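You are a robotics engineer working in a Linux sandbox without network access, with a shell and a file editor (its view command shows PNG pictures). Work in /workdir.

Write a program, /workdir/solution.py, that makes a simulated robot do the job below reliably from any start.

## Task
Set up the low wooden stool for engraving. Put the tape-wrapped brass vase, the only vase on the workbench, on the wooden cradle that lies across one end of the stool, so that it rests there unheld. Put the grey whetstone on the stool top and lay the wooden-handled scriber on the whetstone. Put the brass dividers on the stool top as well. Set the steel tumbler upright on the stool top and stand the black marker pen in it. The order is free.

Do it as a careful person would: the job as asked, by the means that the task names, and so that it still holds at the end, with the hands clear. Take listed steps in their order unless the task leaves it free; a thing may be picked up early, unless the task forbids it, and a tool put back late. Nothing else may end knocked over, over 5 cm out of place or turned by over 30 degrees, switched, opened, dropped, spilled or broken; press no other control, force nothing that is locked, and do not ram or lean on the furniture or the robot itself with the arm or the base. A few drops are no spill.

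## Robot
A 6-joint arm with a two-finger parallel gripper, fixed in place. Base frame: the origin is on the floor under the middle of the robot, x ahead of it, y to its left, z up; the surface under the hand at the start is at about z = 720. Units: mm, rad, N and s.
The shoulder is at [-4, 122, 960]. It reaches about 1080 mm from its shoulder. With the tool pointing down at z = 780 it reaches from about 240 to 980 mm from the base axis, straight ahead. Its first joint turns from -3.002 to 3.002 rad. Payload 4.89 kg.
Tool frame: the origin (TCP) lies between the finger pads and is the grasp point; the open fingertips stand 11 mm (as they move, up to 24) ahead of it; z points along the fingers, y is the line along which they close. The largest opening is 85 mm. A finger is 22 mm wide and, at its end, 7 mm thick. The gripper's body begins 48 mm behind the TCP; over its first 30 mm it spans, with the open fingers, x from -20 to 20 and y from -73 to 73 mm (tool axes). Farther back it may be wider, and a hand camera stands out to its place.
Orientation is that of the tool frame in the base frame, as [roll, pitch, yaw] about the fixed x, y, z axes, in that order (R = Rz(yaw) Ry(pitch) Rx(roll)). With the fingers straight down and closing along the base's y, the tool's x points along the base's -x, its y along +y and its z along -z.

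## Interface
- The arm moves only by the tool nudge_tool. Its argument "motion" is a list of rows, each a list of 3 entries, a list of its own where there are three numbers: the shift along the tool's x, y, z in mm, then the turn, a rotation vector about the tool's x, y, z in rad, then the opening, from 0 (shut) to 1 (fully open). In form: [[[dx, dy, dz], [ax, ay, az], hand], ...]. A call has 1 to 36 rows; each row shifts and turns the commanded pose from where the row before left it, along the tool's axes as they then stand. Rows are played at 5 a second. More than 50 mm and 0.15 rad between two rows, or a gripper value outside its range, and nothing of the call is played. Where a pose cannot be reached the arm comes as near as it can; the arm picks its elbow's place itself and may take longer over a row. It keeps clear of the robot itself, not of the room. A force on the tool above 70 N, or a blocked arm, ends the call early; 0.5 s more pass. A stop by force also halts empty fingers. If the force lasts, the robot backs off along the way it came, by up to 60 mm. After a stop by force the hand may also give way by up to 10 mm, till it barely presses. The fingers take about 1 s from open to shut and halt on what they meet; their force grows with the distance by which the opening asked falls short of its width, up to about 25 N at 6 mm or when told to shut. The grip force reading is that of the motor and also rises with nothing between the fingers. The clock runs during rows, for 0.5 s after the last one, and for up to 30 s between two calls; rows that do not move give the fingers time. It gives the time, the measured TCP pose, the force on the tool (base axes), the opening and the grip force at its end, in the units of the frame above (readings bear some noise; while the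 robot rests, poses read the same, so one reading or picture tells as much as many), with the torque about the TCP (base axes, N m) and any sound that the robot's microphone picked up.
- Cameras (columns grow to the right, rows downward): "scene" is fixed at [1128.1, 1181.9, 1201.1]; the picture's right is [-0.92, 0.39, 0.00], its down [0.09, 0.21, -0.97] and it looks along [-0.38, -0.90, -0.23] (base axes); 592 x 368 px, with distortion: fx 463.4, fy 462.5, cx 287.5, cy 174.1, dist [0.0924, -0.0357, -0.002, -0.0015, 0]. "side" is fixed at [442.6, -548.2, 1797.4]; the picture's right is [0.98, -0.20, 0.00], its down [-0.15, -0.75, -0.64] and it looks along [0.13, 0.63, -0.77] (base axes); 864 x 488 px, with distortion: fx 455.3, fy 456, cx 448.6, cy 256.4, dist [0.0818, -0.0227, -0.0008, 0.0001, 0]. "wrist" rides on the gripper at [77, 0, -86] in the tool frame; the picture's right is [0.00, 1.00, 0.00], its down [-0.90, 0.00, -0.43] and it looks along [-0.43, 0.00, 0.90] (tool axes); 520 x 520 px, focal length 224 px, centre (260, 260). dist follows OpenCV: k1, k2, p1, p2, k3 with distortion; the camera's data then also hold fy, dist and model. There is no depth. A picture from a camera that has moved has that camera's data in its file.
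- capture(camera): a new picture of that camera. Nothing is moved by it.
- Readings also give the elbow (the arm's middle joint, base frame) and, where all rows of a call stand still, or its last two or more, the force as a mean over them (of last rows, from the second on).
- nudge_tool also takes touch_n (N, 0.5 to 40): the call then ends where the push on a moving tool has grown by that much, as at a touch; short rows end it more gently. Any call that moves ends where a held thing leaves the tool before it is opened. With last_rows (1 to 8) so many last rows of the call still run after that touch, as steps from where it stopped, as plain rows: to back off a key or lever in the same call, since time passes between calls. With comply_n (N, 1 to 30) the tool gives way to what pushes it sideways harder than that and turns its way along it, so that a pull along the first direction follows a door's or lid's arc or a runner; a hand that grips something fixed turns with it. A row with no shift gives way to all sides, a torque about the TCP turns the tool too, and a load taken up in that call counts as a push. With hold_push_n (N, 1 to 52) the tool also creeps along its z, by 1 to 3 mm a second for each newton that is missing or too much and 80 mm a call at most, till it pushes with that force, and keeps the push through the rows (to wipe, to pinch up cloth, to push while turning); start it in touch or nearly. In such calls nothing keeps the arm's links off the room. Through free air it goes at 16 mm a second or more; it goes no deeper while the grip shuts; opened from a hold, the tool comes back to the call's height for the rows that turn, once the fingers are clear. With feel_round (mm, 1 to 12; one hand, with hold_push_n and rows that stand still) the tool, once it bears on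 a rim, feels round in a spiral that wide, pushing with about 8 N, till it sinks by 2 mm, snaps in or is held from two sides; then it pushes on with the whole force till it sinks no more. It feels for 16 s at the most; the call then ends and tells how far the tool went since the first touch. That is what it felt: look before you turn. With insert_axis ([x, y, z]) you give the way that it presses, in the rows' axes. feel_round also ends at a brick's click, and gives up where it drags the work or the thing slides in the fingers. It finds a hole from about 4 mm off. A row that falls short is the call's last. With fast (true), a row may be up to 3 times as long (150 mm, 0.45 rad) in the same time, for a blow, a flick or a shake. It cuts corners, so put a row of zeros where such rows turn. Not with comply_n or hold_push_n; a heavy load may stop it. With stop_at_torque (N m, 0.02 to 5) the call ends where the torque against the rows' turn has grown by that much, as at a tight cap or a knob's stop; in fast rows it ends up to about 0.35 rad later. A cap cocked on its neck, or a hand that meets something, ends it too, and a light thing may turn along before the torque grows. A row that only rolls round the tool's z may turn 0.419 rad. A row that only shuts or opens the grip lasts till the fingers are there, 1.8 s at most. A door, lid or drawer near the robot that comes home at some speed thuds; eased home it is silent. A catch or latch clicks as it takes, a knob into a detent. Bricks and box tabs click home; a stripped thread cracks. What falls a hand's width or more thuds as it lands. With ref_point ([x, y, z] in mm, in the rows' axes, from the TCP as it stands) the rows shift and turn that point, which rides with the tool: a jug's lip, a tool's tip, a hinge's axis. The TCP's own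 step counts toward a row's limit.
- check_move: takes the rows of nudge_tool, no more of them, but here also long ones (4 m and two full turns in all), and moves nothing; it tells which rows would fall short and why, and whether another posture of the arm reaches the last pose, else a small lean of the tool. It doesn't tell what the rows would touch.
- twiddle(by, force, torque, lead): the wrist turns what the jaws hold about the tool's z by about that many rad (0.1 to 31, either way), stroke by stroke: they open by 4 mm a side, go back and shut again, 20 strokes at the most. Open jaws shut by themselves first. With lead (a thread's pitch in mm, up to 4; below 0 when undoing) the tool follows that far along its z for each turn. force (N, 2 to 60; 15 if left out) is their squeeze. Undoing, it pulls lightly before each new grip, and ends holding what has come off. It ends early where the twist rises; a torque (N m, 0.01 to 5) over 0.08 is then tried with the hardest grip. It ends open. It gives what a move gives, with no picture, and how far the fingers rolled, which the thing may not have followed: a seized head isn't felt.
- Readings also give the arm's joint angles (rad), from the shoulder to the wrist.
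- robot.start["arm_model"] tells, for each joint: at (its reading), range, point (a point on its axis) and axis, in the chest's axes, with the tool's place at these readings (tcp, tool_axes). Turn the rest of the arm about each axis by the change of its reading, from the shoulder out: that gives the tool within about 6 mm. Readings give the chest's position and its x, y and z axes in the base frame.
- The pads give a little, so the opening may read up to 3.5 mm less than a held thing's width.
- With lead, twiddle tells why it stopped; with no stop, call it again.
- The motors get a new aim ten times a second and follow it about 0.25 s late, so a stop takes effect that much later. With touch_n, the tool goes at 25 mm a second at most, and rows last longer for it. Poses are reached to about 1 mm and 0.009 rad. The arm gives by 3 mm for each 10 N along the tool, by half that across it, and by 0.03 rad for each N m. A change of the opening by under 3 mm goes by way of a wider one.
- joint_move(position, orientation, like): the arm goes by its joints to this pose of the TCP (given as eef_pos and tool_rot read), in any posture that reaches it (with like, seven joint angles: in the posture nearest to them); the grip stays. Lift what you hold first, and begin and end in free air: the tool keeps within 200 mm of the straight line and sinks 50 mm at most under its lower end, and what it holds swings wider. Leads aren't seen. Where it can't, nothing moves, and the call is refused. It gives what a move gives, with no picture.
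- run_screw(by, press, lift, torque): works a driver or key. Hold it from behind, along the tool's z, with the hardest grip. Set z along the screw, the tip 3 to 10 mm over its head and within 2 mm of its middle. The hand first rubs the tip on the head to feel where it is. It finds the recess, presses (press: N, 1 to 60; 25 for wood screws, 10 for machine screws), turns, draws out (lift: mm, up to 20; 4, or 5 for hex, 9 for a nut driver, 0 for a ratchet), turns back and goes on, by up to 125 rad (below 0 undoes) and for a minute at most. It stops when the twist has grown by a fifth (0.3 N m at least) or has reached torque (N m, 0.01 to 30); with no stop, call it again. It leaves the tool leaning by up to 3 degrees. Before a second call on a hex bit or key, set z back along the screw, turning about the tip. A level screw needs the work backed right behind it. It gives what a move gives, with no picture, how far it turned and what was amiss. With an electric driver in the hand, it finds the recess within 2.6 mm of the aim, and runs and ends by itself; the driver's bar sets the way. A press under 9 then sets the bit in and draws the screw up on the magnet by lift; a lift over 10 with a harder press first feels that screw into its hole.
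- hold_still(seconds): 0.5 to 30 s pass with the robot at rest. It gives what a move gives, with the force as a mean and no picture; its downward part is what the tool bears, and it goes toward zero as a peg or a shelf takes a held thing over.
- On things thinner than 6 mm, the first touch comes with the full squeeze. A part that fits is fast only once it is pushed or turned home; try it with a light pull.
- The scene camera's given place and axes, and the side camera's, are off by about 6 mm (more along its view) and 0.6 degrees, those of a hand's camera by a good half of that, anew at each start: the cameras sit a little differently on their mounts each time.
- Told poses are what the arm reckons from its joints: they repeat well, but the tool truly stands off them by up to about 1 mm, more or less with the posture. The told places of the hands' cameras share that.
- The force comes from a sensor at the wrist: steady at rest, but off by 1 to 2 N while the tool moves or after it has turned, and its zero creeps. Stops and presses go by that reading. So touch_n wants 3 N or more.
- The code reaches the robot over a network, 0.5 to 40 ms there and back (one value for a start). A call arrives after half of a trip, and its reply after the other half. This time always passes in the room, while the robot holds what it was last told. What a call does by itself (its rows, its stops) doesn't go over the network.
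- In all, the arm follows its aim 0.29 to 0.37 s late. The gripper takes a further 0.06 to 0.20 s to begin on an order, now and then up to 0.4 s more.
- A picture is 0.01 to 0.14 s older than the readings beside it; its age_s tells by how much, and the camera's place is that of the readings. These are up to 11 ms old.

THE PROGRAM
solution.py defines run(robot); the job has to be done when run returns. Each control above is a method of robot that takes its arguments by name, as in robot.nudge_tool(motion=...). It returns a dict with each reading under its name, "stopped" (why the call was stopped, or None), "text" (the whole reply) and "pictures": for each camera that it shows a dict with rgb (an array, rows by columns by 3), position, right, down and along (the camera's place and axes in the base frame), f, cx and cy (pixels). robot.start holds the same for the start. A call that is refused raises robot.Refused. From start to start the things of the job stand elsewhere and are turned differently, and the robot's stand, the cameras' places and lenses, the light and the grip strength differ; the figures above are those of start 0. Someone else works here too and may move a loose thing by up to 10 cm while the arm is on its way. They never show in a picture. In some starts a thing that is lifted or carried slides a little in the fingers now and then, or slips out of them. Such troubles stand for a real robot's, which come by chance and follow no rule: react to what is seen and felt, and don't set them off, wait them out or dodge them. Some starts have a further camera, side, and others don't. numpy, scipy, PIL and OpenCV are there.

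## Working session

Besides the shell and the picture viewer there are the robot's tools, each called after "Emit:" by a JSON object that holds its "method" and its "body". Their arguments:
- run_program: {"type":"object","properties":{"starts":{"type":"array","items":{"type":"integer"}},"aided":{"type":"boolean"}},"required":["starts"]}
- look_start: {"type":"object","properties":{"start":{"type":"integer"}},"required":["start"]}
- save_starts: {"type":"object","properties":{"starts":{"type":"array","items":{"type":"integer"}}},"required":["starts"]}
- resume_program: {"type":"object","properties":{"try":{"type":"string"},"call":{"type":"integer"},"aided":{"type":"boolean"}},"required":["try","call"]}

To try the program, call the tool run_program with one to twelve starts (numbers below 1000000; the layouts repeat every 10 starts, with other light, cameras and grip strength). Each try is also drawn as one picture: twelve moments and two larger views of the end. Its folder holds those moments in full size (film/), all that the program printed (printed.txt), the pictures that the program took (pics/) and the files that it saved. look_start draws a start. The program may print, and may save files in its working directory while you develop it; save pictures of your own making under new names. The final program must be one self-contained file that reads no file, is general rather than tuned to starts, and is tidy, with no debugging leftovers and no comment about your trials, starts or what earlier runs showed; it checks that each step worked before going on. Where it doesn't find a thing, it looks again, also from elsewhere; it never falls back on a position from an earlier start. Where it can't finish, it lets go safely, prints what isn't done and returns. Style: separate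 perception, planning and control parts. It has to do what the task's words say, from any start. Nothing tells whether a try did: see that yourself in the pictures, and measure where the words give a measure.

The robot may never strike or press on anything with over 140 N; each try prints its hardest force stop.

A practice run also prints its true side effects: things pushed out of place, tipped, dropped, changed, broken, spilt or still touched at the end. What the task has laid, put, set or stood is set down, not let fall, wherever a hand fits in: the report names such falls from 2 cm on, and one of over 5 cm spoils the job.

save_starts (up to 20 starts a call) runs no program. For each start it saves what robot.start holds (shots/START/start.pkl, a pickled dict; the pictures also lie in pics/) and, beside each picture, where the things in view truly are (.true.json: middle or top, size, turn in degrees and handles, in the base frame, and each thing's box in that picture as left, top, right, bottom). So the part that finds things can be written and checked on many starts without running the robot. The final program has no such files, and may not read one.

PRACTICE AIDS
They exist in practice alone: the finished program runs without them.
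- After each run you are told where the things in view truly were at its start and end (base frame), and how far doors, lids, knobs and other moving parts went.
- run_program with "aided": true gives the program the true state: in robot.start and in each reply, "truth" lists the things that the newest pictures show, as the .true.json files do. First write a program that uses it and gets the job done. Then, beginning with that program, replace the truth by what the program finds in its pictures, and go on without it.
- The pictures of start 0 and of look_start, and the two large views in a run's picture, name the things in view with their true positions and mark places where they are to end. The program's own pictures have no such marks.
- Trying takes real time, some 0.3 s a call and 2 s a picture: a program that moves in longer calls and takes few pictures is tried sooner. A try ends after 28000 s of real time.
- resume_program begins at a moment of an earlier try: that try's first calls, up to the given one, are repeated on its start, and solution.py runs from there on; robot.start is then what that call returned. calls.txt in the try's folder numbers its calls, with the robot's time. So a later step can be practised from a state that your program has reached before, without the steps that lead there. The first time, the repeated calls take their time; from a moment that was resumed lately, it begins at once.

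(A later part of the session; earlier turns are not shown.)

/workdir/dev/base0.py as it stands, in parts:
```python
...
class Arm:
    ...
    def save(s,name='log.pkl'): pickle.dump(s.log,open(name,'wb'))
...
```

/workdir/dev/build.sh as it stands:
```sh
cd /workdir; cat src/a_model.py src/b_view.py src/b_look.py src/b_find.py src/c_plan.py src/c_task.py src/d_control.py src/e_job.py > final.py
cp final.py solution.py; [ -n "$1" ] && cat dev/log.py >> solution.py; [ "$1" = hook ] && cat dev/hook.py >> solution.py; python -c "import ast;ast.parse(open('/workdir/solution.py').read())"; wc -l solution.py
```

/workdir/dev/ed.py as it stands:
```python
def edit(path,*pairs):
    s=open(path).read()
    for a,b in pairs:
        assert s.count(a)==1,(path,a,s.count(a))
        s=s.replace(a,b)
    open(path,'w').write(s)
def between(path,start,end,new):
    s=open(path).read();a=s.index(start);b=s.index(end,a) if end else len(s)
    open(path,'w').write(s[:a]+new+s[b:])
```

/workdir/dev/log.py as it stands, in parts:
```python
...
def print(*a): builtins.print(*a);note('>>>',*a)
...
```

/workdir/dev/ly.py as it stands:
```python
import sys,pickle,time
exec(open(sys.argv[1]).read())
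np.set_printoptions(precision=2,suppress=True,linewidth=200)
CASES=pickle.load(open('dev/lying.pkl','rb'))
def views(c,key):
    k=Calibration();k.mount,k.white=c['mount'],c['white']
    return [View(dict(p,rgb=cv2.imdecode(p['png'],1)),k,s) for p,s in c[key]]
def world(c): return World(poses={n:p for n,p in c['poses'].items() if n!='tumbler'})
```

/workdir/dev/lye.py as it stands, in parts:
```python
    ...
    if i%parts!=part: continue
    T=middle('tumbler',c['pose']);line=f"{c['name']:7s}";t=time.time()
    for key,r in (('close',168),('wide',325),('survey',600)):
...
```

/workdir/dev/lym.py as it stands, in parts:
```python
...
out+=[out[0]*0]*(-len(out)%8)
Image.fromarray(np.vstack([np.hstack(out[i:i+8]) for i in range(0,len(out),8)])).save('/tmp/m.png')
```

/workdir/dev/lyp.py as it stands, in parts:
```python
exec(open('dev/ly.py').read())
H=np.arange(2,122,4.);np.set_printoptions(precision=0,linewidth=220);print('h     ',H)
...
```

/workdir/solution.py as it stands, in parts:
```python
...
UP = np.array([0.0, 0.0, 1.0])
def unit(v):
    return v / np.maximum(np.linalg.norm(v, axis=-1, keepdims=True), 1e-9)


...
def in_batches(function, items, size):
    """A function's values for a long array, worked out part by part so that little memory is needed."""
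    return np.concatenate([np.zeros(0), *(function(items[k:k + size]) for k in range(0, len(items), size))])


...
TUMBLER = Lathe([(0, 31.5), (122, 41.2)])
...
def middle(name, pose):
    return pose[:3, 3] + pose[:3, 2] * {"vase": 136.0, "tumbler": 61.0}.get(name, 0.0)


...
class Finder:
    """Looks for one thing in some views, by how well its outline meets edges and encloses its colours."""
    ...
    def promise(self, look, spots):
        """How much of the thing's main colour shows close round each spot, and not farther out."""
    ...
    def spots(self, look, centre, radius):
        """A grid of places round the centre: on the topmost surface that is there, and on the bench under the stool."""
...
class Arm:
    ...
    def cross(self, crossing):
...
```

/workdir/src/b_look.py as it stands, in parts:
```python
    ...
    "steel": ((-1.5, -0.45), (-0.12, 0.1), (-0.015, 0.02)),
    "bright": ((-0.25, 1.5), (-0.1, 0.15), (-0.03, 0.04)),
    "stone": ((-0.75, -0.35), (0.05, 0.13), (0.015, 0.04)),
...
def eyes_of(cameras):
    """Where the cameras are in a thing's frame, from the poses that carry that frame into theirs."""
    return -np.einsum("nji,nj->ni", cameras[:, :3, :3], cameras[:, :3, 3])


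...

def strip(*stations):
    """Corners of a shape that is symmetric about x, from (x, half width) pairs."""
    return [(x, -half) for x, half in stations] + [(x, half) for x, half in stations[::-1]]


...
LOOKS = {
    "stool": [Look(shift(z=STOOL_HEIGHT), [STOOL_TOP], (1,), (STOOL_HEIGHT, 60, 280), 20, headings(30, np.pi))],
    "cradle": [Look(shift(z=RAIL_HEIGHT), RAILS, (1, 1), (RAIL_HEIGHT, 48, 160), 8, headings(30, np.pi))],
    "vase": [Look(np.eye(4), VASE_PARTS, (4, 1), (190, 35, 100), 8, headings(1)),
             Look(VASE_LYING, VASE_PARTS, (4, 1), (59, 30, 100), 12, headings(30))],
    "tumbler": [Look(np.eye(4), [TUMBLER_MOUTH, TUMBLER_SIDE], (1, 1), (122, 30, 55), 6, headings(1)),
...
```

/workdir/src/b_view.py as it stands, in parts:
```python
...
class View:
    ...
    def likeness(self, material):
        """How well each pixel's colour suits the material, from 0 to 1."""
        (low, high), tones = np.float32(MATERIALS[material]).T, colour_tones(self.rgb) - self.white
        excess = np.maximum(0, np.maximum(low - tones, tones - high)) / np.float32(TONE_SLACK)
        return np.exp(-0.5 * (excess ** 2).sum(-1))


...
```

```bash
cd /workdir && cat > dev/e64.py <<'EOF'
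from ed import *
edit('src/b_view.py',
('''        """How well each pixel's colour suits the material, from 0 to 1."""
''','''        """How well each pixel suits the material, from 0 to 1: by its colour or, for a polish, by glints close by."""
'''),
('''        return np.exp(-0.5 * (excess ** 2).sum(-1))
''','''        likeness = np.exp(-0.5 * (excess ** 2).sum(-1))
        if material == "polish":
            glints = likeness * cv2.morphologyEx(tones[..., 0], cv2.MORPH_TOPHAT, np.ones((7, 7)))
            return np.clip(2 * cv2.blur(cv2.dilate(glints, np.ones((7, 7))), (7, 7)) - 0.2, 0, 1)
        return likeness
'''))
edit('src/b_look.py',
('''    "bright": (''','''    "polish": ((-0.7, 1.5), (-0.2, 0.2), (-0.04, 0.04)),
    "bright": ('''),
('''def strip(''','''class Grain:
    """Lines on the near side of a polished round thing: its highlights run along it, its grooves and rims round it."""
    material, depth = "polish", 0

    def __init__(self, lathe, heights, lengthwise):
        self.points = np.float32(lathe.rings(np.array(heights), 19)).reshape(-1, 3)
        self.normals = unit(self.points * np.float32((1, 1, 0)))
        self.tangents = np.float32(0 * self.normals + UP if lengthwise else np.cross(UP, self.normals))
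        self.length = len(self.points) / 3

    def outline(self, cameras, stride):
        eyes = eyes_of(cameras)
        numbers, chosen = np.nonzero(unit(eyes - self.points.mean(0)) @ self.normals[::stride].T > 0.5)
        chosen *= stride
        points, tangents = np.einsum("nij,knj->kni", cameras[numbers, :3, :3],
                                     np.array([self.points[chosen], self.tangents[chosen]]))
        points += cameras[numbers, :3, 3]
        return numbers, points, np.cross(points, tangents)


def strip('''))
EOF
PYTHONPATH=dev python dev/e64.py && bash dev/build.sh && cat > dev/lyq.py <<'EOF'
exec(open('dev/ly.py').read())
from PIL import Image
G=Grain(TUMBLER,(10,20,30),True);look=replace(LOOKS['tumbler'][1],parts=[G]);LOOKS['tumbler']=[look]
rows=[]
for i,c in enumerate(CASES):
    T=middle('tumbler',c['pose']);line=f"{c['name']:7s}"
    for key,r in (('close',168),('wide',325),('survey',600)):
        V=views(c,key);F=Finder(world(c),'tumbler',V);sp=F.spots(look,T+(40,40,0),r);sp=sp[np.abs(sp[:,2]+36-T[2])<20]
        for rings in ((60,15,90),):
            p=in_batches(lambda b:F.promise(replace(look,rings=rings),b),sp,5000);near=np.hypot(*(sp-T)[:,:2].T)<9
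            line+=f' | {key} {p[near].max():.2f} rank {(p>p[near].max()).sum():4d} of {(p>.1).sum():4d}'
        if key=='wide' and i%3==0: rows.append(np.vstack([V[0].rgb[:400],np.dstack([np.uint8(255*V[0].likeness('polish'))[:400]]*3)]))
    print(line,flush=True)
Image.fromarray(np.vstack([np.hstack(rows[:4]),np.hstack(rows[4:8])])).resize((1560,1200)).save('/tmp/m.png')
EOF
export OMP_NUM_THREADS=1 OPENBLAS_NUM_THREADS=1; python dev/lyq.py solution.py
```

```text
1816 solution.py
100_28  | close 0.75 rank    1 of  124 | wide 0.91 rank    0 of  419 | survey 0.86 rank    1 of 1882
100_43  | close 0.72 rank    2 of  564 | wide 0.50 rank   27 of  498 | survey 0.51 rank   57 of 1678
101_13  | close 0.63 rank    3 of   87 | wide 0.87 rank    0 of  167 | survey 0.63 rank    0 of 1145
101_28  | close 0.63 rank    0 of  103 | wide 0.62 rank    0 of  306 | survey 0.62 rank    0 of  916
101_43  | close 0.63 rank    1 of   92 | wide 0.80 rank    0 of  309 | survey 0.58 rank    1 of  977
101_58  | close 0.58 rank    0 of   67 | wide 0.66 rank    0 of  341 | survey 0.72 rank    0 of 1107
102_13  | close 0.82 rank    0 of  642 | wide 0.75 rank    3 of 1543 | survey 0.84 rank    0 of 3345
102_28  | close 0.83 rank    0 of  858 | wide 0.71 rank    3 of 1430 | survey 0.81 rank    0 of 4060
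102_43  | close 0.79 rank    0 of  686 | wide 0.72 rank    1 of 1526 | survey 0.75 rank    5 of 4498
103_13  | close 0.78 rank    1 of  119 | wide 0.91 rank    1 of  324 | survey 0.91 rank    1 of 1327
103_28  | close 0.79 rank    0 of  160 | wide 0.87 rank    0 of  198 | survey 0.78 rank    1 of  233
103_43  | close 0.86 rank    0 of  106 | wide 0.88 rank    0 of  268 | survey 0.88 rank    0 of 1330
103_58  | close 0.77 rank    0 of  194 | wide 0.81 rank    0 of  389 | survey 0.76 rank    3 of 1762
106_13  | close 0.90 rank    0 of  105 | wide 0.92 rank    0 of  253 | survey 0.91 rank    0 of 2967
106_28  | close 0.85 rank    0 of  427 | wide 0.89 rank    0 of 1239 | survey 0.86 rank    0 of 2792
106_58  | close 0.68 rank    3 of  455 | wide 0.75 rank    2 of 1110 | survey 0.79 rank    2 of 2527
107_13  | close 0.77 rank    0 of  312 | wide 0.86 rank    0 of  377 | survey 0.69 rank    0 of  388
107_28  | close 0.68 rank    7 of  898 | wide 0.83 rank    0 of 1264 | survey 0.50 rank  152 of 4036
108_13  | close 0.76 rank    0 of  164 | wide 0.88 rank    0 of  371 | survey 0.80 rank    0 of 1346
108_28  | close 0.76 rank    0 of  123 | wide 0.87 rank    0 of  369 | survey 0.85 rank    0 of 1755
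109_13  | close 0.89 rank    0 of  215 | wide 0.89 rank    0 of  307 | survey 0.85 rank    0 of  428
109_28  | close 0.84 rank    0 of  310 | wide 0.93 rank    0 of  345 | survey 0.65 rank    3 of  395
109_43  | close 0.88 rank    0 of  309 | wide 0.80 rank    0 of  354 | survey 0.80 rank    2 of  317
76a     | close 0.82 rank    0 of  421 | wide 0.86 rank    0 of  517 | survey 0.77 rank    0 of 2749
76b     | close 0.85 rank    0 of  248 | wide 0.86 rank    0 of  346 | survey 0.73 rank    1 of 2590
```

View /tmp/m.png

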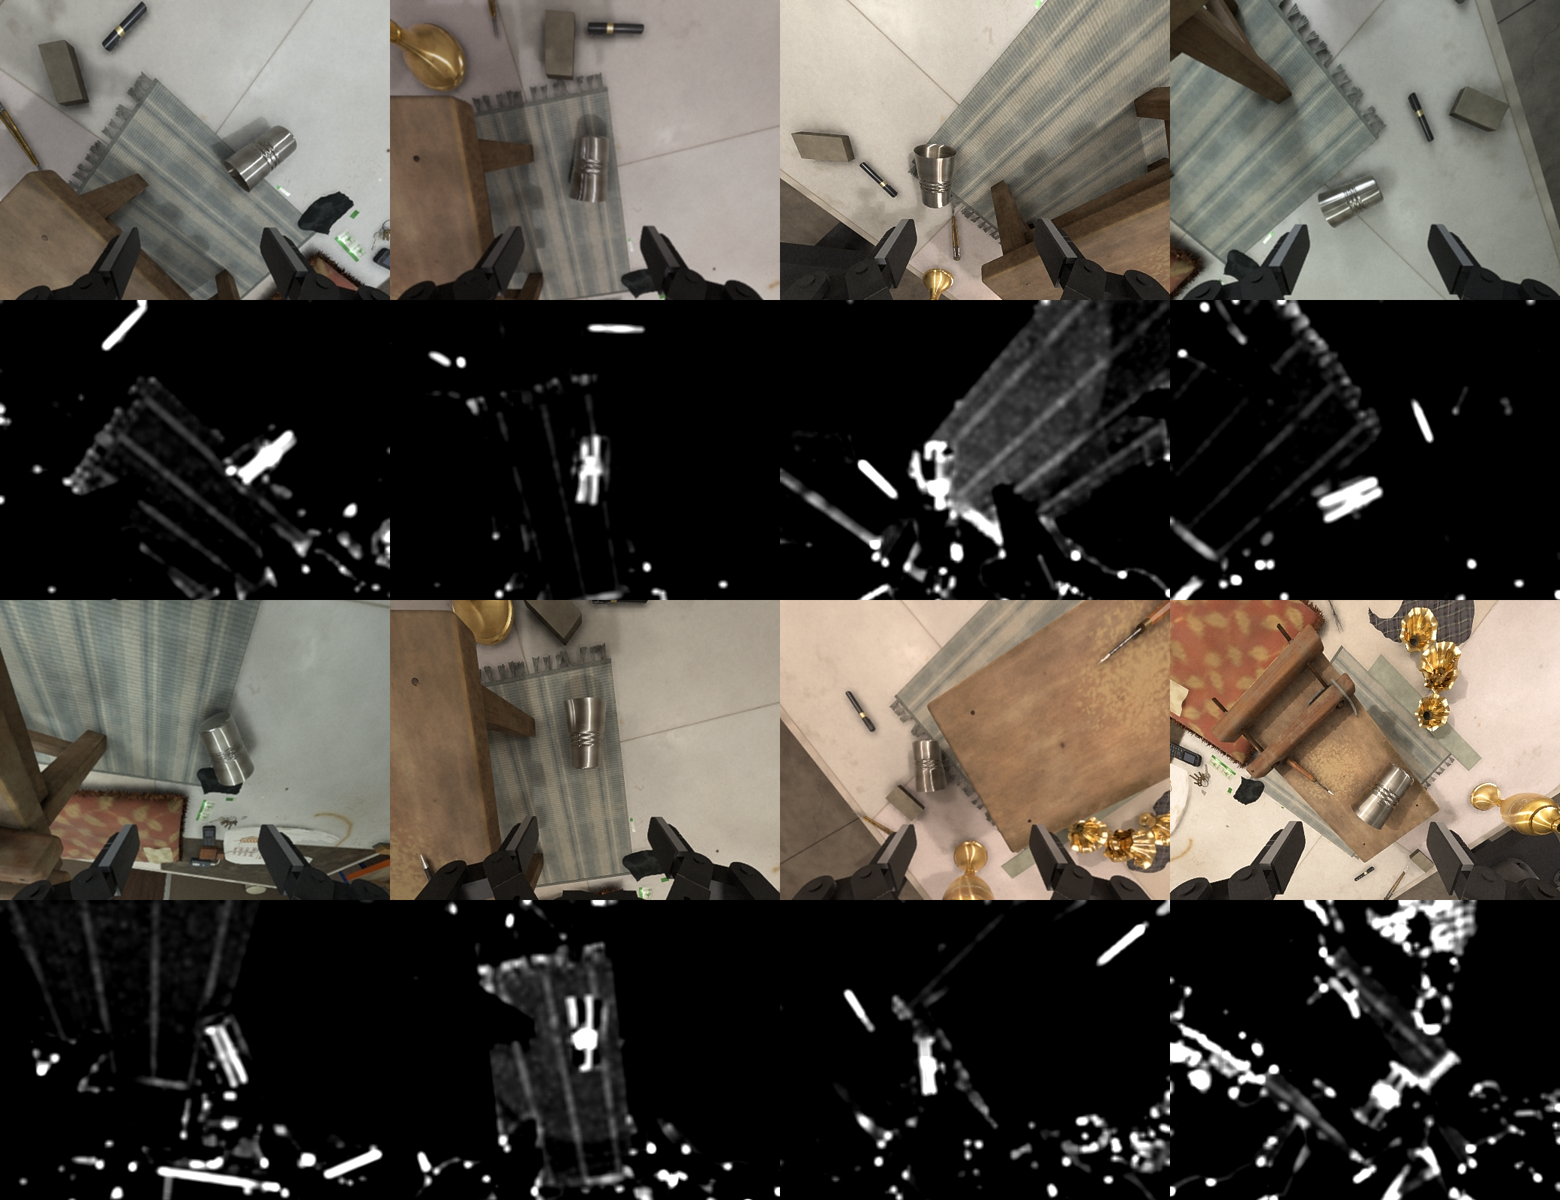

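```bash
cd /workdir; ls; ls dev; wc -l src/*.py; cat src/b_look.py
```

```text
dev
final.py
pics
runs
shots
solution.py
src
start0
tmp
base0.py
build.sh
cal0.py
cam.py
chk.py
dbg1.py
ds.py
e1.py
e10.py
e11.py
e12.py
e13.py
e2.py
e3.py
e4.py
e5.py
e6.py
e60.py
e61.py
e62.py
e63.py
e64.py
e7.py
e8.py
e9.py
ed.py
ex1.py
ex2.py
ex3.py
ex4.py
ex5.py
ex6.py
ex7.py
ex8.py
f1.py
fake.py
feas.py
feas2.py
good_033.py
hand.py
hook.py
hook2.py
hook3.py
l76.py
log.py
ly.py
lye.py
lying.pkl
lym.py
lyp.py
lyq.py
mem.py
mkly.py
mont.py
p1.py
p2.py
p2sum.py
p3.py
p4.py
p5.py
p6.py
p7.py
p8.py
prof.py
prof2.py
show.py
stand.py
summ.py
t1.py
t2.py
t3.py
tell.py
where.py
x100.py
x104.py
xroute.py
  191 src/a_model.py
  212 src/b_find.py
  157 src/b_look.py
  138 src/b_view.py
  328 src/c_plan.py
  337 src/c_task.py
  143 src/d_control.py
  310 src/e_job.py
 1816 total
# Ranges of lightness, warmth and greenness, counted from the picture's white; and how far a colour may stray from them.
MATERIALS = {
    "brass": ((-1.5, 0.3), (0.33, 1.4), (0.075, 0.3)),
    "gilt": ((-0.8, 0.4), (0.1, 0.6), (0.045, 0.16)),
    "black": ((-3.5, -0.9), (-0.15, 0.04), (-0.03, 0.02)),
    "hollow": ((-3.5, -1.2), (-0.02, 0.6), (-0.03, 0.12)),
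    "steel": ((-1.5, -0.45), (-0.12, 0.1), (-0.015, 0.02)),
    "polish": ((-0.7, 1.5), (-0.2, 0.2), (-0.04, 0.04)),
    "bright": ((-0.25, 1.5), (-0.1, 0.15), (-0.03, 0.04)),
    "stone": ((-0.75, -0.35), (0.05, 0.13), (0.015, 0.04)),
    "handle": ((-1.1, -0.35), (0.45, 0.85), (-0.05, 0.02)),
    "pale wood": ((-0.8, -0.15), (0.24, 0.4), (0.0, 0.06)),
    "dark wood": ((-0.9, -0.45), (0.35, 0.52), (-0.03, 0.01)),
}
TONE_SLACK = (0.12, 0.04, 0.015)


def eyes_of(cameras):
    """Where the cameras are in a thing's frame, from the poses that carry that frame into theirs."""
    return -np.einsum("nji,nj->ni", cameras[:, :3, :3], cameras[:, :3, 3])


class Patch:
    """A flat part of a thing, seen from where its z points; or a rod along x, which shows any eye this profile.

    `depth` is how far inside and outside the outline its colour is compared.
    """

    def __init__(self, corners, material, depth, pose=np.eye(4), rod=False):
        self.material, self.depth, self.pose, self.rod = material, depth, np.float32(pose), rod
        closed = np.c_[[*corners, corners[0]], np.zeros(len(corners) + 1)]
        way = np.r_[0, np.cumsum(np.linalg.norm(np.diff(closed, axis=0), axis=1))]
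        marks = np.arange(0.5, way[-1], max(4.0, way[-1] / 90))
        self.points = np.float32([np.interp(marks, way, column) for column in closed.T]).T
        self.tangents = np.float32(np.diff(closed, axis=0))[np.searchsorted(way, marks) - 1]
        self.length = len(marks)

    def outline(self, cameras, stride):
        """Pose numbers, and the points and outward normals of the outline in the camera's frame."""
        frames = cameras @ self.pose
        if self.rod:
            eyes = eyes_of(frames)
            frames = frames @ np.float32(turn("x", np.arctan2(-eyes[:, 1], eyes[:, 2])))
        facing = np.flatnonzero(unit(eyes_of(frames))[:, 2] > 0.15)
        points = apply(frames[facing], self.points[::stride])
        normals = np.cross(points, self.tangents[::stride] @ frames[facing, :3, :3].swapaxes(1, 2))
        return np.repeat(facing, points.shape[1]), points.reshape(-1, 3), normals.reshape(-1, 3)


class Contour:
    """Where the side of a round thing, or a rim, turns away from the eye."""

    def __init__(self, lathe, spacing, material, depth):
        self.lathe, self.material, self.depth = lathe, material, depth
        side, bevel = np.arange(4, lathe.height[-1], spacing), np.radians(np.arange(15, 90, 15))
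        heights = np.r_[side, 0 * bevel, 0 * bevel + lathe.height[-1]]
        rise = np.r_[np.arctan2(lathe.radius(side - 4) - lathe.radius(side + 4), 8), -bevel, bevel][:, None, None]
        rings = lathe.rings(heights, 25)
        self.points = np.float32(rings).reshape(-1, 3)
        self.normals = np.float32(np.cos(rise) * unit(rings * (1, 1, 0)) + np.sin(rise) * UP).reshape(-1, 3)
        self.length = 2 * len(heights)

    def outline(self, cameras, stride):
        points, normals, eyes = self.points[::stride], self.normals[::stride], eyes_of(cameras)
        slant = np.abs(eyes @ normals.T - (points * normals).sum(-1))
        numbers, chosen = np.nonzero(slant < 0.125 * np.linalg.norm(eyes - points.mean(0), axis=1)[:, None])
        sight = unit(eyes[numbers] - points[chosen])
        onward = points[chosen] + np.float32([30, 60, 95, 135, 175])[:, None, None] * sight
        radius = np.interp(onward[..., 2], self.lathe.height, self.lathe.radii, left=0, right=0)
        visible = (np.hypot(onward[..., 0], onward[..., 1]) > radius - 3).all(0)
        numbers, chosen = numbers[visible], chosen[visible]
        turned = np.einsum("nij,knj->kni", cameras[numbers, :3, :3], np.array([points[chosen], normals[chosen]]))
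        return numbers, turned[0] + cameras[numbers, :3, 3], turned[1]


class Grain:
    """Lines on the near side of a polished round thing: its highlights run along it, its grooves and rims round it."""
    material, depth = "polish", 0

    def __init__(self, lathe, heights, lengthwise):
        self.points = np.float32(lathe.rings(np.array(heights), 19)).reshape(-1, 3)
        self.normals = unit(self.points * np.float32((1, 1, 0)))
        self.tangents = np.float32(0 * self.normals + UP if lengthwise else np.cross(UP, self.normals))
        self.length = len(self.points) / 3

    def outline(self, cameras, stride):
        eyes = eyes_of(cameras)
        numbers, chosen = np.nonzero(unit(eyes - self.points.mean(0)) @ self.normals[::stride].T > 0.5)
        chosen *= stride
        points, tangents = np.einsum("nij,knj->kni", cameras[numbers, :3, :3],
                                     np.array([self.points[chosen], self.tangents[chosen]]))
        points += cameras[numbers, :3, 3]
        return numbers, points, np.cross(points, tangents)


def strip(*stations):
    """Corners of a shape that is symmetric about x, from (x, half width) pairs."""
    return [(x, -half) for x, half in stations] + [(x, half) for x, half in stations[::-1]]


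def disc(radius, x=0.0):
    return [(x + radius * np.cos(angle), radius * np.sin(angle)) for angle in np.arange(36) * np.pi / 18]


@dataclass
class Look:
    """How a thing looks in one way of resting."""
    rest: np.ndarray  # its pose over the spot
    parts: list       # the most telling one first
    weights: tuple    # what each part counts for
    rings: tuple      # a height, and radii round the spot that lie on the first part and mostly off it
    step: float       # of the search over a surface
    turns: tuple      # the headings that the search tries
    balance: float = 0.0  # how much it counts against a sighting that only one side of the outline matches


def headings(count, period=2 * np.pi):
    return np.arange(count) * period / count


def stone_look(roll, width, height):
    face = Patch(strip((-49, width / 2), (49, width / 2)), "stone", 7, turn("x", -roll) @ shift(z=height / 2))
    return Look(shift(z=height / 2) @ turn("x", roll), [face], (1,), (height, width / 3, 62), 7, headings(16, np.pi))


STOOL_TOP = Patch(strip((-225, 116.5), (225, 116.5)), "pale wood", 22)
RAILS = [Patch(strip((x - 14, 132), (x + 14, 132)), "dark wood", 9) for x in (-45, 45)]
VASE_PARTS = [Contour(VASE, 7, "brass", 8), Patch(disc(14), "hollow", 5, shift(z=273))]
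TUMBLER_SIDE = Contour(TUMBLER, 6, "steel", 7)
TUMBLER_MOUTH = Patch(disc(41), "hollow", 7, shift(z=122))
TUMBLER_FOOT = Patch(disc(31), "steel", 7, turn("y", np.pi))
SCRIBER_PARTS = [Patch(strip((-62, 6.3), (-30, 6.3), (5, 4.8)), "handle", 4, rod=True),
                 Patch(strip((15, 2), (50, 2)), "steel", 2, rod=True),
                 Patch(strip((51, 2), (64, 1)), "bright", 2, rod=True)]
DIVIDERS_PARTS = [Patch(strip((-48, 9.5), (71, 4.5)), "brass", 3, shift(z=2)),
                  Patch(strip((-87, 10), (-48, 9.5)), "steel", 4, shift(z=2)),
                  Patch(disc(12, -99), "steel", 4, shift(z=3))]
PEN_PARTS = [Patch(strip((-53, 6.3), (6, 6.8)), "black", 4, rod=True),
             Patch(strip((6, 7), (17, 7)), "gilt", 4, rod=True),
             Patch(strip((17, 7.3), (54, 7)), "black", 4, rod=True)]
VASE_LYING = shift(-170, 0, 55) @ turn("y", np.pi / 2 - 0.024)
TUMBLER_LYING = shift(-61, 0, 31.4) @ turn("y", np.pi / 2 - 0.079)
TUMBLER_INVERTED = shift(z=122) @ turn("y", np.pi)
LOOKS = {
    "stool": [Look(shift(z=STOOL_HEIGHT), [STOOL_TOP], (1,), (STOOL_HEIGHT, 60, 280), 20, headings(30, np.pi))],
    "cradle": [Look(shift(z=RAIL_HEIGHT), RAILS, (1, 1), (RAIL_HEIGHT, 48, 160), 8, headings(30, np.pi))],
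    "vase": [Look(np.eye(4), VASE_PARTS, (4, 1), (190, 35, 100), 8, headings(1)),
             Look(VASE_LYING, VASE_PARTS, (4, 1), (59, 30, 100), 12, headings(30))],
    "tumbler": [Look(np.eye(4), [TUMBLER_MOUTH, TUMBLER_SIDE], (1, 1), (122, 30, 55), 6, headings(1)),
                Look(TUMBLER_LYING, [TUMBLER_SIDE, TUMBLER_MOUTH], (6, 1), (36, 24, 90), 9, headings(24), 0.7),
                Look(TUMBLER_INVERTED, [TUMBLER_SIDE, TUMBLER_FOOT], (1, 1), (70, 24, 75), 6, headings(1), 0.5)],
    "whetstone": [stone_look(0, 52, 25), stone_look(np.pi / 2, 25, 52)],
    "scriber": [Look(shift(25, 0, 6), SCRIBER_PARTS, (2, 1, 1), (6, 3, 25), 4, headings(48))],
    "dividers": [Look(shift(z=4), DIVIDERS_PARTS, (2, 1, 1), (6, 5, 25), 4, headings(60))],
    "pen": [Look(shift(8, 0, PEN_RADIUS), PEN_PARTS, (3, 2, 2), (PEN_RADIUS, 3, 25), 4, headings(36))],
}
```

```bash
cd /workdir; cat src/b_view.py; cat dev/lye.py
```

```text
# ======================================================================================
# Perception
# ======================================================================================

def camera_pose(picture):
    """The camera's pose as told: x to the right, y down, z along its view."""
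    left, _, right = np.linalg.svd(np.transpose([picture[axis] for axis in ("right", "down", "along")]))
    pose = shift(*picture["position"])
    pose[:3, :3] = left @ right
    return pose


def colour_tones(rgb):
    """Lightness, warmth (red over blue) and greenness, all as logarithms."""
    red, green, blue = np.moveaxis(np.log(rgb.astype(np.float32) + 10), -1, 0)
    return np.stack([(red + green + blue) / 3, red - blue, green - (red + blue) / 2], -1)


class Calibration:
    """How the hand camera truly sits on its mount, and the tones in which it shows white; learned from its pictures."""
    SPREAD = np.array([4, 4, 4, 0.006, 0.006, 0.006])  # of the mount's error
    ENOUGH = 30

    def __init__(self):
        self.mount, self.white = np.eye(4), np.zeros(3)
        self.cameras, self.features, self.bright, self.pairs, self.rays = [], [], [], [], []
        self.solved = 0

    def add(self, picture):
        """Take in a picture: its bright tones, and the features that it shares with the earlier ones."""
        if len(self.cameras) >= self.ENOUGH:
            return
        rgb = picture["rgb"][:int(0.55 * len(picture["rgb"]))]
        tones = colour_tones(rgb[::4, ::4]).reshape(-1, 3)
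        unclipped = rgb[::4, ::4].max(-1).ravel() < 245
        self.bright.append(tones[(tones[:, 0] >= np.percentile(tones[:, 0], 60)) & unclipped])
        grey = cv2.cvtColor(rgb, cv2.COLOR_RGB2GRAY)
        spots, codes = cv2.SIFT_create(1200, contrastThreshold=0.02).detectAndCompute(grey, None)
        if len(spots) < 2:
            return
        pixels = np.array([spot.pt for spot in spots]) + 0.25 - (picture["cx"], picture["cy"])
        rays = unit(np.c_[pixels, np.full(len(pixels), picture["f"])])
        for number, (earlier_rays, earlier_codes) in enumerate(self.features):
            for best, second in cv2.BFMatcher().knnMatch(codes, earlier_codes, k=2):
                if best.distance < 0.7 * second.distance:
                    self.pairs.append((len(self.features), number))
                    self.rays.append((rays[best.queryIdx], earlier_rays[best.trainIdx]))
        self.cameras.append(camera_pose(picture))
        self.features.append((rays, codes))

    def solve(self):
        """Find the mount under which the rays to shared features meet."""
        if self.solved == len(self.bright):
            return
        self.solved, self.white = len(self.bright), np.median(np.concatenate(self.bright), 0)
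        if len(self.pairs) < 50:
            return
        told, pairs, rays = np.array(self.cameras), np.array(self.pairs).T, np.swapaxes(self.rays, 0, 1)

        def misses(error):
            cameras = (told @ twist(error * self.SPREAD))[pairs]
            first, second = np.einsum("knij,knj->kni", cameras[..., :3, :3], rays)
            base = cameras[1, :, :3, 3] - cameras[0, :, :3, 3]
            lever = np.hypot(*np.linalg.norm(np.cross(base, [first, second]), axis=-1))
            return 250 * (base * np.cross(first, second)).sum(-1) / (lever + 5)

        error, likely = np.zeros(6), np.abs(misses(np.zeros(6))) < 10
        for scale in (3.0, 1.0, 0.5):
            error = least_squares(lambda x: np.r_[misses(x)[likely], 0.5 * x], error,
                                  loss="cauchy", f_scale=scale, ftol=1e-5).x
        self.mount = twist(error * self.SPREAD)


def edge_field(tones):
    """Edges as a vector at twice their normal's angle, of length near 1 on any clear edge."""
    smooth = cv2.GaussianBlur(tones * np.float32((1, 1.2, 2)), (0, 0), 0.8)
    dx, dy = (cv2.Sobel(smooth, cv2.CV_32F, *order, scale=1 / 8) for order in ((1, 0), (0, 1)))
    doubled = np.stack([(dx * dx - dy * dy).sum(-1), 2 * (dx * dy).sum(-1)], -1)
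    strength = np.sqrt(np.linalg.norm(doubled, axis=-1))
    return doubled / ((strength + 1e-6) * (cv2.dilate(strength, np.ones((3, 3))) + 0.03))[..., None]


class View:
    """A picture of the hand camera, made ready for matching. `in_sight` lists point sets that ride with the hand."""

    def __init__(self, picture, calibration, in_sight):
        self.told, self.calibration = camera_pose(picture), calibration
        self.focus, self.centre = picture["f"], np.array([picture["cx"], picture["cy"]]) - 0.5
        self.rgb, tones = picture["rgb"], colour_tones(picture["rgb"])
        self.hand = np.zeros(self.rgb.shape[:2], np.uint8)
        for points in in_sight:
            self.paint(self.hand, points, 1)
        self.hand = cv2.dilate(self.hand, np.ones((9, 9)))
        self.white = np.float32((np.percentile(tones[..., 0][self.hand == 0], 85), *calibration.white[1:]))
        edges = edge_field(tones)
        self.edges = {False: edges, True: 1.8 * cv2.GaussianBlur(edges, (0, 0), 1.8)}

    @property
    def pose(self):
        return self.told @ self.calibration.mount

    def pixels(self, local):
        """Where points in the camera's frame appear."""
        return (local[..., :2] * (self.focus / np.maximum(local[..., 2:], 1)) + self.centre).astype(np.float32)

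    def paint(self, layer, points, value):
        local = apply(inverse(self.pose), points)
        if (local[:, 2] > 15).sum() > 2:
            corners = self.pixels(local[local[:, 2] > 15]).round().astype(np.int32)
            cv2.fillConvexPoly(layer, cv2.convexHull(corners), value)

    def horizon(self, solids):
        """For each pixel, how far the camera can see before the hand or one of the solids is in the way."""
        layer = np.full(self.hand.shape, 1e4, np.float32)
        hulls = [apply(pose, shape.hull()) for shape, pose in solids]
        reaches = [np.linalg.norm(hull.mean(0) - self.pose[:3, 3]) for hull in hulls]
        for k in np.argsort(reaches)[::-1]:
            self.paint(layer, hulls[k], reaches[k])
        return layer * (1 - self.hand)

    def likeness(self, material):
        """How well each pixel suits the material, from 0 to 1: by its colour or, for a polish, by glints close by."""
        (low, high), tones = np.float32(MATERIALS[material]).T, colour_tones(self.rgb) - self.white
        excess = np.maximum(0, np.maximum(low - tones, tones - high)) / np.float32(TONE_SLACK)
        likeness = np.exp(-0.5 * (excess ** 2).sum(-1))
        if material == "polish":
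            glints = likeness * cv2.morphologyEx(tones[..., 0], cv2.MORPH_TOPHAT, np.ones((7, 7)))
            return np.clip(2 * cv2.blur(cv2.dilate(glints, np.ones((7, 7))), (7, 7)) - 0.2, 0, 1)
        return likeness


def sample(layer, pixels):
    """The layer's values at pixels (n, 2); zero outside the picture."""
    padded = np.zeros((len(pixels) // 512 + 1, 512, 2), np.float32)
    padded.reshape(-1, 2)[:len(pixels)] = pixels
    return cv2.remap(layer, padded, None, cv2.INTER_LINEAR).reshape(-1, *layer.shape[2:])[:len(pixels)]


exec(open('dev/ly.py').read())
part,parts=int(sys.argv[2]),int(sys.argv[3]);keys=sys.argv[4].split(',') if len(sys.argv)>4 else ('close','wide','survey')
rng=np.random.default_rng(0)
for i,c in enumerate(CASES):
    off=rng.normal(0,50,3)*(1,1,0)
    if i%parts!=part: continue
    T=middle('tumbler',c['pose']);line=f"{c['name']:7s}";t=time.time()
    for key,r in (('close',168),('wide',325),('survey',600)):
        if key not in keys: continue
        F=Finder(world(c),'tumbler',views(c,key));cen=T+off*(r>200)
        s=F.find(cen,r);e=np.linalg.norm(middle('tumbler',s.pose)-T);a=np.degrees(np.arccos(np.clip(s.pose[:3,2]@c['pose'][:3,2],-1,1)))
        if e<40: f=F.find(cen,r,[T]);line+=f' | {key} {s.score:.2f} e{e:3.0f} a{a:3.0f} false {f.score:.2f}'
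        else: g=F.find(T,20);line+=f' | {key} {g.score:.2f} MISSED    false {s.score:.2f}'
    print(line,f'{time.time()-t:.0f}s',flush=True)
```

```bash
cd /workdir; cat src/b_find.py
```

```text
CONVINCING = {"stool": 0.35, "cradle": 0.33, "vase": 0.27, "tumbler": 0.28, "whetstone": 0.42, "scriber": 0.42,
              "dividers": 0.28, "pen": 0.36}  # scores from which a sighting is believed


@dataclass
class Sighting:
    score: float = 0.0
    pose: np.ndarray = None


class Finder:
    """Looks for one thing in some views, by how well its outline meets edges and encloses its colours."""

    def __init__(self, world, name, views):
        self.world, self.name, self.views = world, name, views
        materials = {part.material for look in LOOKS[name] for part in look.parts}
        self.likenesses = {(view, material): view.likeness(material) for view in views for material in materials}
        self.horizons = {}

    def horizon(self, view, level):
        """How far the view sees towards things that rest at that level."""
        raised = level > self.world.bench + STOOL_HEIGHT / 2
        if (view, raised) not in self.horizons:
            names = {"vase", "tumbler", *(() if raised else ("stool", "cradle"))} - {self.name}
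            self.horizons[view, raised] = view.horizon(self.world.solids(names))
        return self.horizons[view, raised]

    def in_sight(self, view, points, level):
        """Pixels of camera-frame points, and what each is worth: nothing if hidden, and less from afar."""
        pixels, reach = view.pixels(points), np.linalg.norm(points, axis=-1)
        visible = (sample(self.horizon(view, level), pixels) > reach) & (points[:, 2] > 25)
        return pixels, visible * np.minimum(1, (300 / reach) ** 2)

    def promise(self, look, spots):
        """How much of the thing's main colour shows close round each spot, and not farther out."""
        height, *radii = look.rings
        rings = np.array([(*corner, height) for radius in radii for corner in disc(radius)[::7][:5]])
        points = np.float32(spots[:, None] + rings).reshape(-1, 3)
        total, seen = np.zeros((2, len(points)))
        for view in self.views:
            pixels, worth = self.in_sight(view, apply(np.float32(inverse(view.pose)), points), spots[0, 2])
            total += worth * sample(self.likenesses[view, look.parts[0].material], pixels)
            seen += worth
        inner, outer = (total.reshape(-1, 2, 5).sum(-1) / (seen.reshape(-1, 2, 5).sum(-1) + 0.5)).T
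        return inner * (1 - 0.8 * outer)

    def fit(self, view, part, pixels, across, ranges, rough):
        """At each pixel of a part's outline: how well an edge runs along it, with the part's colour on its inside."""
        edges, likeness, (x, y) = sample(view.edges[rough], pixels), self.likenesses[view, part.material], across.T
        edge = edges[:, 0] * (x ** 2 - y ** 2) + edges[:, 1] * 2 * x * y
        outward = across * (part.depth * view.focus / np.maximum(ranges, 25))
        colour = sample(likeness, pixels - outward) - sample(likeness, pixels + outward)
        return (edge + colour) / 2

    def match(self, look, stands, rough=False):
        """Scores, up to about 1, for these stands (x, y, z, heading). A part counts as far as a view shows it."""
        poses, stride = stand_poses(look, stands), 3 if rough else 1
        total, seen, shown = np.zeros((3, len(look.parts), len(stands)))
        for view in self.views:
            cameras = np.float32(inverse(view.pose) @ poses)
            ahead = np.flatnonzero(np.abs(cameras[:, :2, 3]).max(1) < 1.2 * cameras[:, 2, 3] + look.rings[0] + 100)
            for k, part in enumerate(look.parts):
                numbers, points, normals = part.outline(cameras[ahead], stride)
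                pixels, worth = self.in_sight(view, points, stands[0, 2])
                across = unit(normals[:, :2])
                fit, owners = worth * self.fit(view, part, pixels, across, points[:, 2:], rough), ahead[numbers]
                merit, weight, visible, count = (np.bincount(owners, values, len(stands))
                                                 for values in (fit, worth, worth > 0, None))
                if look.balance:
                    surplus = fit - worth * (merit / (weight + 1e-6))[owners]
                    lopsided = np.hypot(*(np.bincount(owners, surplus * side, len(stands)) for side in across.T))
                    merit = merit - look.balance * lopsided
                total[k] += merit
                seen[k] += weight
                shown[k] = np.maximum(shown[k], visible / (0.9 * count + 0.1))
        doubt = np.array([0.1 * part.length / stride for part in look.parts])
        return np.average(np.minimum(1, shown) * total / (seen + doubt[:, None]), 0, look.weights)

    def climb(self, look, stands, scales, rough):
        """The stands moved uphill in steps of these sizes, with their scores."""
        lever = np.abs(look.parts[0].points).max() + 15
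        steps, turns = (0, -1, 1), (0, -1, 1) if len(look.turns) > 1 else (0,)
        moves = np.array([(x, y, 0, by / lever) for x, y, by in itertools.product(steps, steps, turns)])
        for scale in scales:
            options = stands[:, None] + scale * moves
            scores = self.match(look, options.reshape(-1, 4), rough).reshape(options.shape[:2])
            stands = options[np.arange(len(options)), scores.argmax(1)]
        return stands, scores.max(1)

    def scan(self, look, spots):
        """The best sighting of one look on spots of one level."""
        promise = in_batches(lambda batch: self.promise(look, batch), spots, 5000)
        spots = spots[[k for k in np.argsort(-promise)[:min(1500, 50000 // len(look.turns))] if promise[k] > 0.1]]
        if not len(spots):
            return Sighting()
        stands = np.c_[np.repeat(spots, len(look.turns), 0), np.tile(look.turns, len(spots))]
        scores = in_batches(lambda batch: self.match(look, batch, rough=True), stands, 2000)
        stands = distinct(stands, scores, 20, 2.5 * look.step)
        stands, scores = self.climb(look, stands, look.step * np.array([0.5, 0.5, 0.25]), rough=True)
        stands, scores = self.climb(look, distinct(stands, scores, 8, 4), (2, 1.5, 1), rough=False)
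        if len(look.turns) > 1:
            stands = variants(look, stands[scores.argmax()])
            stands = distinct(stands, self.match(look, stands), 4, 4)
            stands, scores = self.climb(look, stands, (2, 1.5, 1), rough=False)
        lifts = stands[scores.argmax()] + np.outer((0, 2.5, 5), (0, 0, 1, 0))
        stands, scores = self.climb(look, lifts, (1.5, 1, 1, 0.6, 0.4), rough=False)
        return Sighting(scores.max(), stand_poses(look, stands[scores.argmax()]))

    def spots(self, look, centre, radius):
        """A grid of places round the centre: on the topmost surface that is there, and on the bench under the stool."""
        line = look.step * np.arange(-(radius // look.step), radius // look.step + 1)
        grid = np.stack(np.meshgrid(line, line, 0.0, indexing="ij"), -1).reshape(-1, 3)
        spots = grid[np.hypot(grid[:, 0], grid[:, 1]) <= radius] + (*centre[:2], 0)
        spots[:, 2] = ground(self.world, self.name, spots + 2000 * UP)
        beneath = spots[spots[:, 2] > self.world.bench + STOOL_HEIGHT / 2] * (1, 1, 0) + self.world.bench * UP
        return spots if self.name == "cradle" else np.r_[spots, beneath]

    def find(self, centre, radius, ruled_out=()):
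        """The best sighting within that radius of a place, however the thing rests and on whatever surface."""
        sightings = [Sighting()]
        for look in LOOKS[self.name]:
            spots = self.spots(look, centre, radius)
            for place in ruled_out:
                spots = spots[np.hypot(*(spots - place)[:, :2].T) > 70]
            sightings += [self.scan(look, spots[spots[:, 2] == level]) for level in np.unique(spots[:, 2])]
        return max(sightings, key=lambda sighting: sighting.score)

    def track(self):
        """The thing's pose if it shows where it is believed to be, or clearly shows close by; else None."""
        believed = self.world.poses[self.name]
        look = max(LOOKS[self.name], key=lambda look: look.rest[2, :3] @ believed[2, :3])
        spot = (believed @ inverse(look.rest))[:3, 3]
        level = ground(self.world, self.name, spot[None])[0]
        grids = (self.spots(look, spot, radius) for radius in (12, 140))
        near, far = (self.scan(look, spots[spots[:, 2] == level]) for spots in grids)
        if far.score > max(CONVINCING[self.name], near.score + 0.08):
            return far.pose
        return near.pose if near.score > 0.85 * CONVINCING[self.name] else None


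def aligned(name, pose, direction):
    """Of the poses in which a thing looks the same, the one whose x is nearest to that direction."""
    if name in ("stool", "cradle", "whetstone") and pose[:3, 0] @ direction < 0:
        return shift(*pose[:3, 3]) @ turn("z", np.pi) @ shift(*-pose[:3, 3]) @ pose
    return pose


def stand_poses(look, stands):
    poses = turn("z", stands[..., 3])
    poses[..., :3, 3] = stands[..., :3]
    return poses @ look.rest


def variants(look, stand):
    """The stand slid along the thing's length, either way round: such poses look much alike."""
    slides = np.array([turn("z", flip) @ shift(by) for flip in (0, np.pi) for by in range(-40, 41, 2)])
    frames = stand_poses(look, stand) @ inverse(look.rest) @ slides
    return np.c_[frames[:, :3, 3], heading(frames)]


def distinct(stands, scores, count, apart):
    """The best stands that differ from all better ones by their place or their heading."""
    stands, chosen = stands[np.argsort(-scores)[:200 * count]], []
    while len(stands) and len(chosen) < count:
        chosen.append(stands[0])
        off = stands - stands[0]
        stands = stands[(np.hypot(off[:, 0], off[:, 1]) > apart) | (np.abs(wrap(off[:, 3])) > 0.6)]
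    return np.array(chosen)


def ground(world, name, spots):
    """The height of the surface on which that thing would come to rest from each spot."""
    levels = np.full(len(spots), world.bench)
    supports = {"stool": (), "cradle": ("stool",), "scriber": ("stool", "cradle", "whetstone")}
    for support in supports.get(name, ("stool", "cradle")):
        if support in world.poses:
            pose, shape = world.poses[support], SHAPES[support]
            local = apply(inverse(pose), spots * (1, 1, 0) + pose[2, 3] * UP)
            over = (np.abs(local) <= np.maximum(shape.high, 1)).all(1)
            covered = over & (spots[:, 2] > pose[2, 3] - STOOL_HEIGHT / 2)
            levels[covered] = np.maximum(levels[covered], apply(pose, shape.corners())[:, 2].max())
    return levels


def other_brassware(world, views, cell=12.0):
    """Boxes, as (shape, pose), round whatever else stands on the bench and looks like brass from all sides."""
    line, heights = np.arange(-1200, 1200, cell), world.bench + np.arange(24, 200, cell)
    grid = np.float32(np.stack(np.meshgrid(line, line, heights, indexing="ij"), -1))
    points, solids = grid.reshape(-1, 3), [(SHAPES[name], pose) for name, pose in world.poses.items()]
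    left, votes = np.arange(len(points)), np.zeros(len(points))
    for view in views:
        local = apply(np.float32(inverse(view.pose)), points[left])
        pixels = view.pixels(local)
        seen = (sample(view.horizon(solids), pixels) > np.linalg.norm(local, axis=-1)) & (local[:, 2] > 25)
        brass = cv2.morphologyEx(np.float32(view.likeness("brass") > 0.6), cv2.MORPH_CLOSE, np.ones((13, 13)))
        votes[left] += seen
        left = left[~seen | (sample(brass, pixels) > 0)]
    left = left[votes[left] >= 3]
    for shape, pose in solids:
        left = left[shape.distance(apply(inverse(pose), points[left])) > 25]
    filled = np.isin(np.arange(len(points)), left).reshape(grid.shape[:3])
    count, labels = cv2.connectedComponents(np.uint8(filled.any(-1)))
    boxes = []
    for lump in (grid[filled & (labels == label)[..., None]] for label in range(1, count)):
        if len(lump) >= 40:
            centre, size, angle = cv2.minAreaRect(lump[:, :2].copy())
            x, y = np.array(size) / 2 + cell
            box = Box((-x, x), (-y, y), (world.bench, lump[:, 2].max() + cell))
            boxes.append((box, shift(*centre) @ turn("z", np.radians(angle))))
    return boxes
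```

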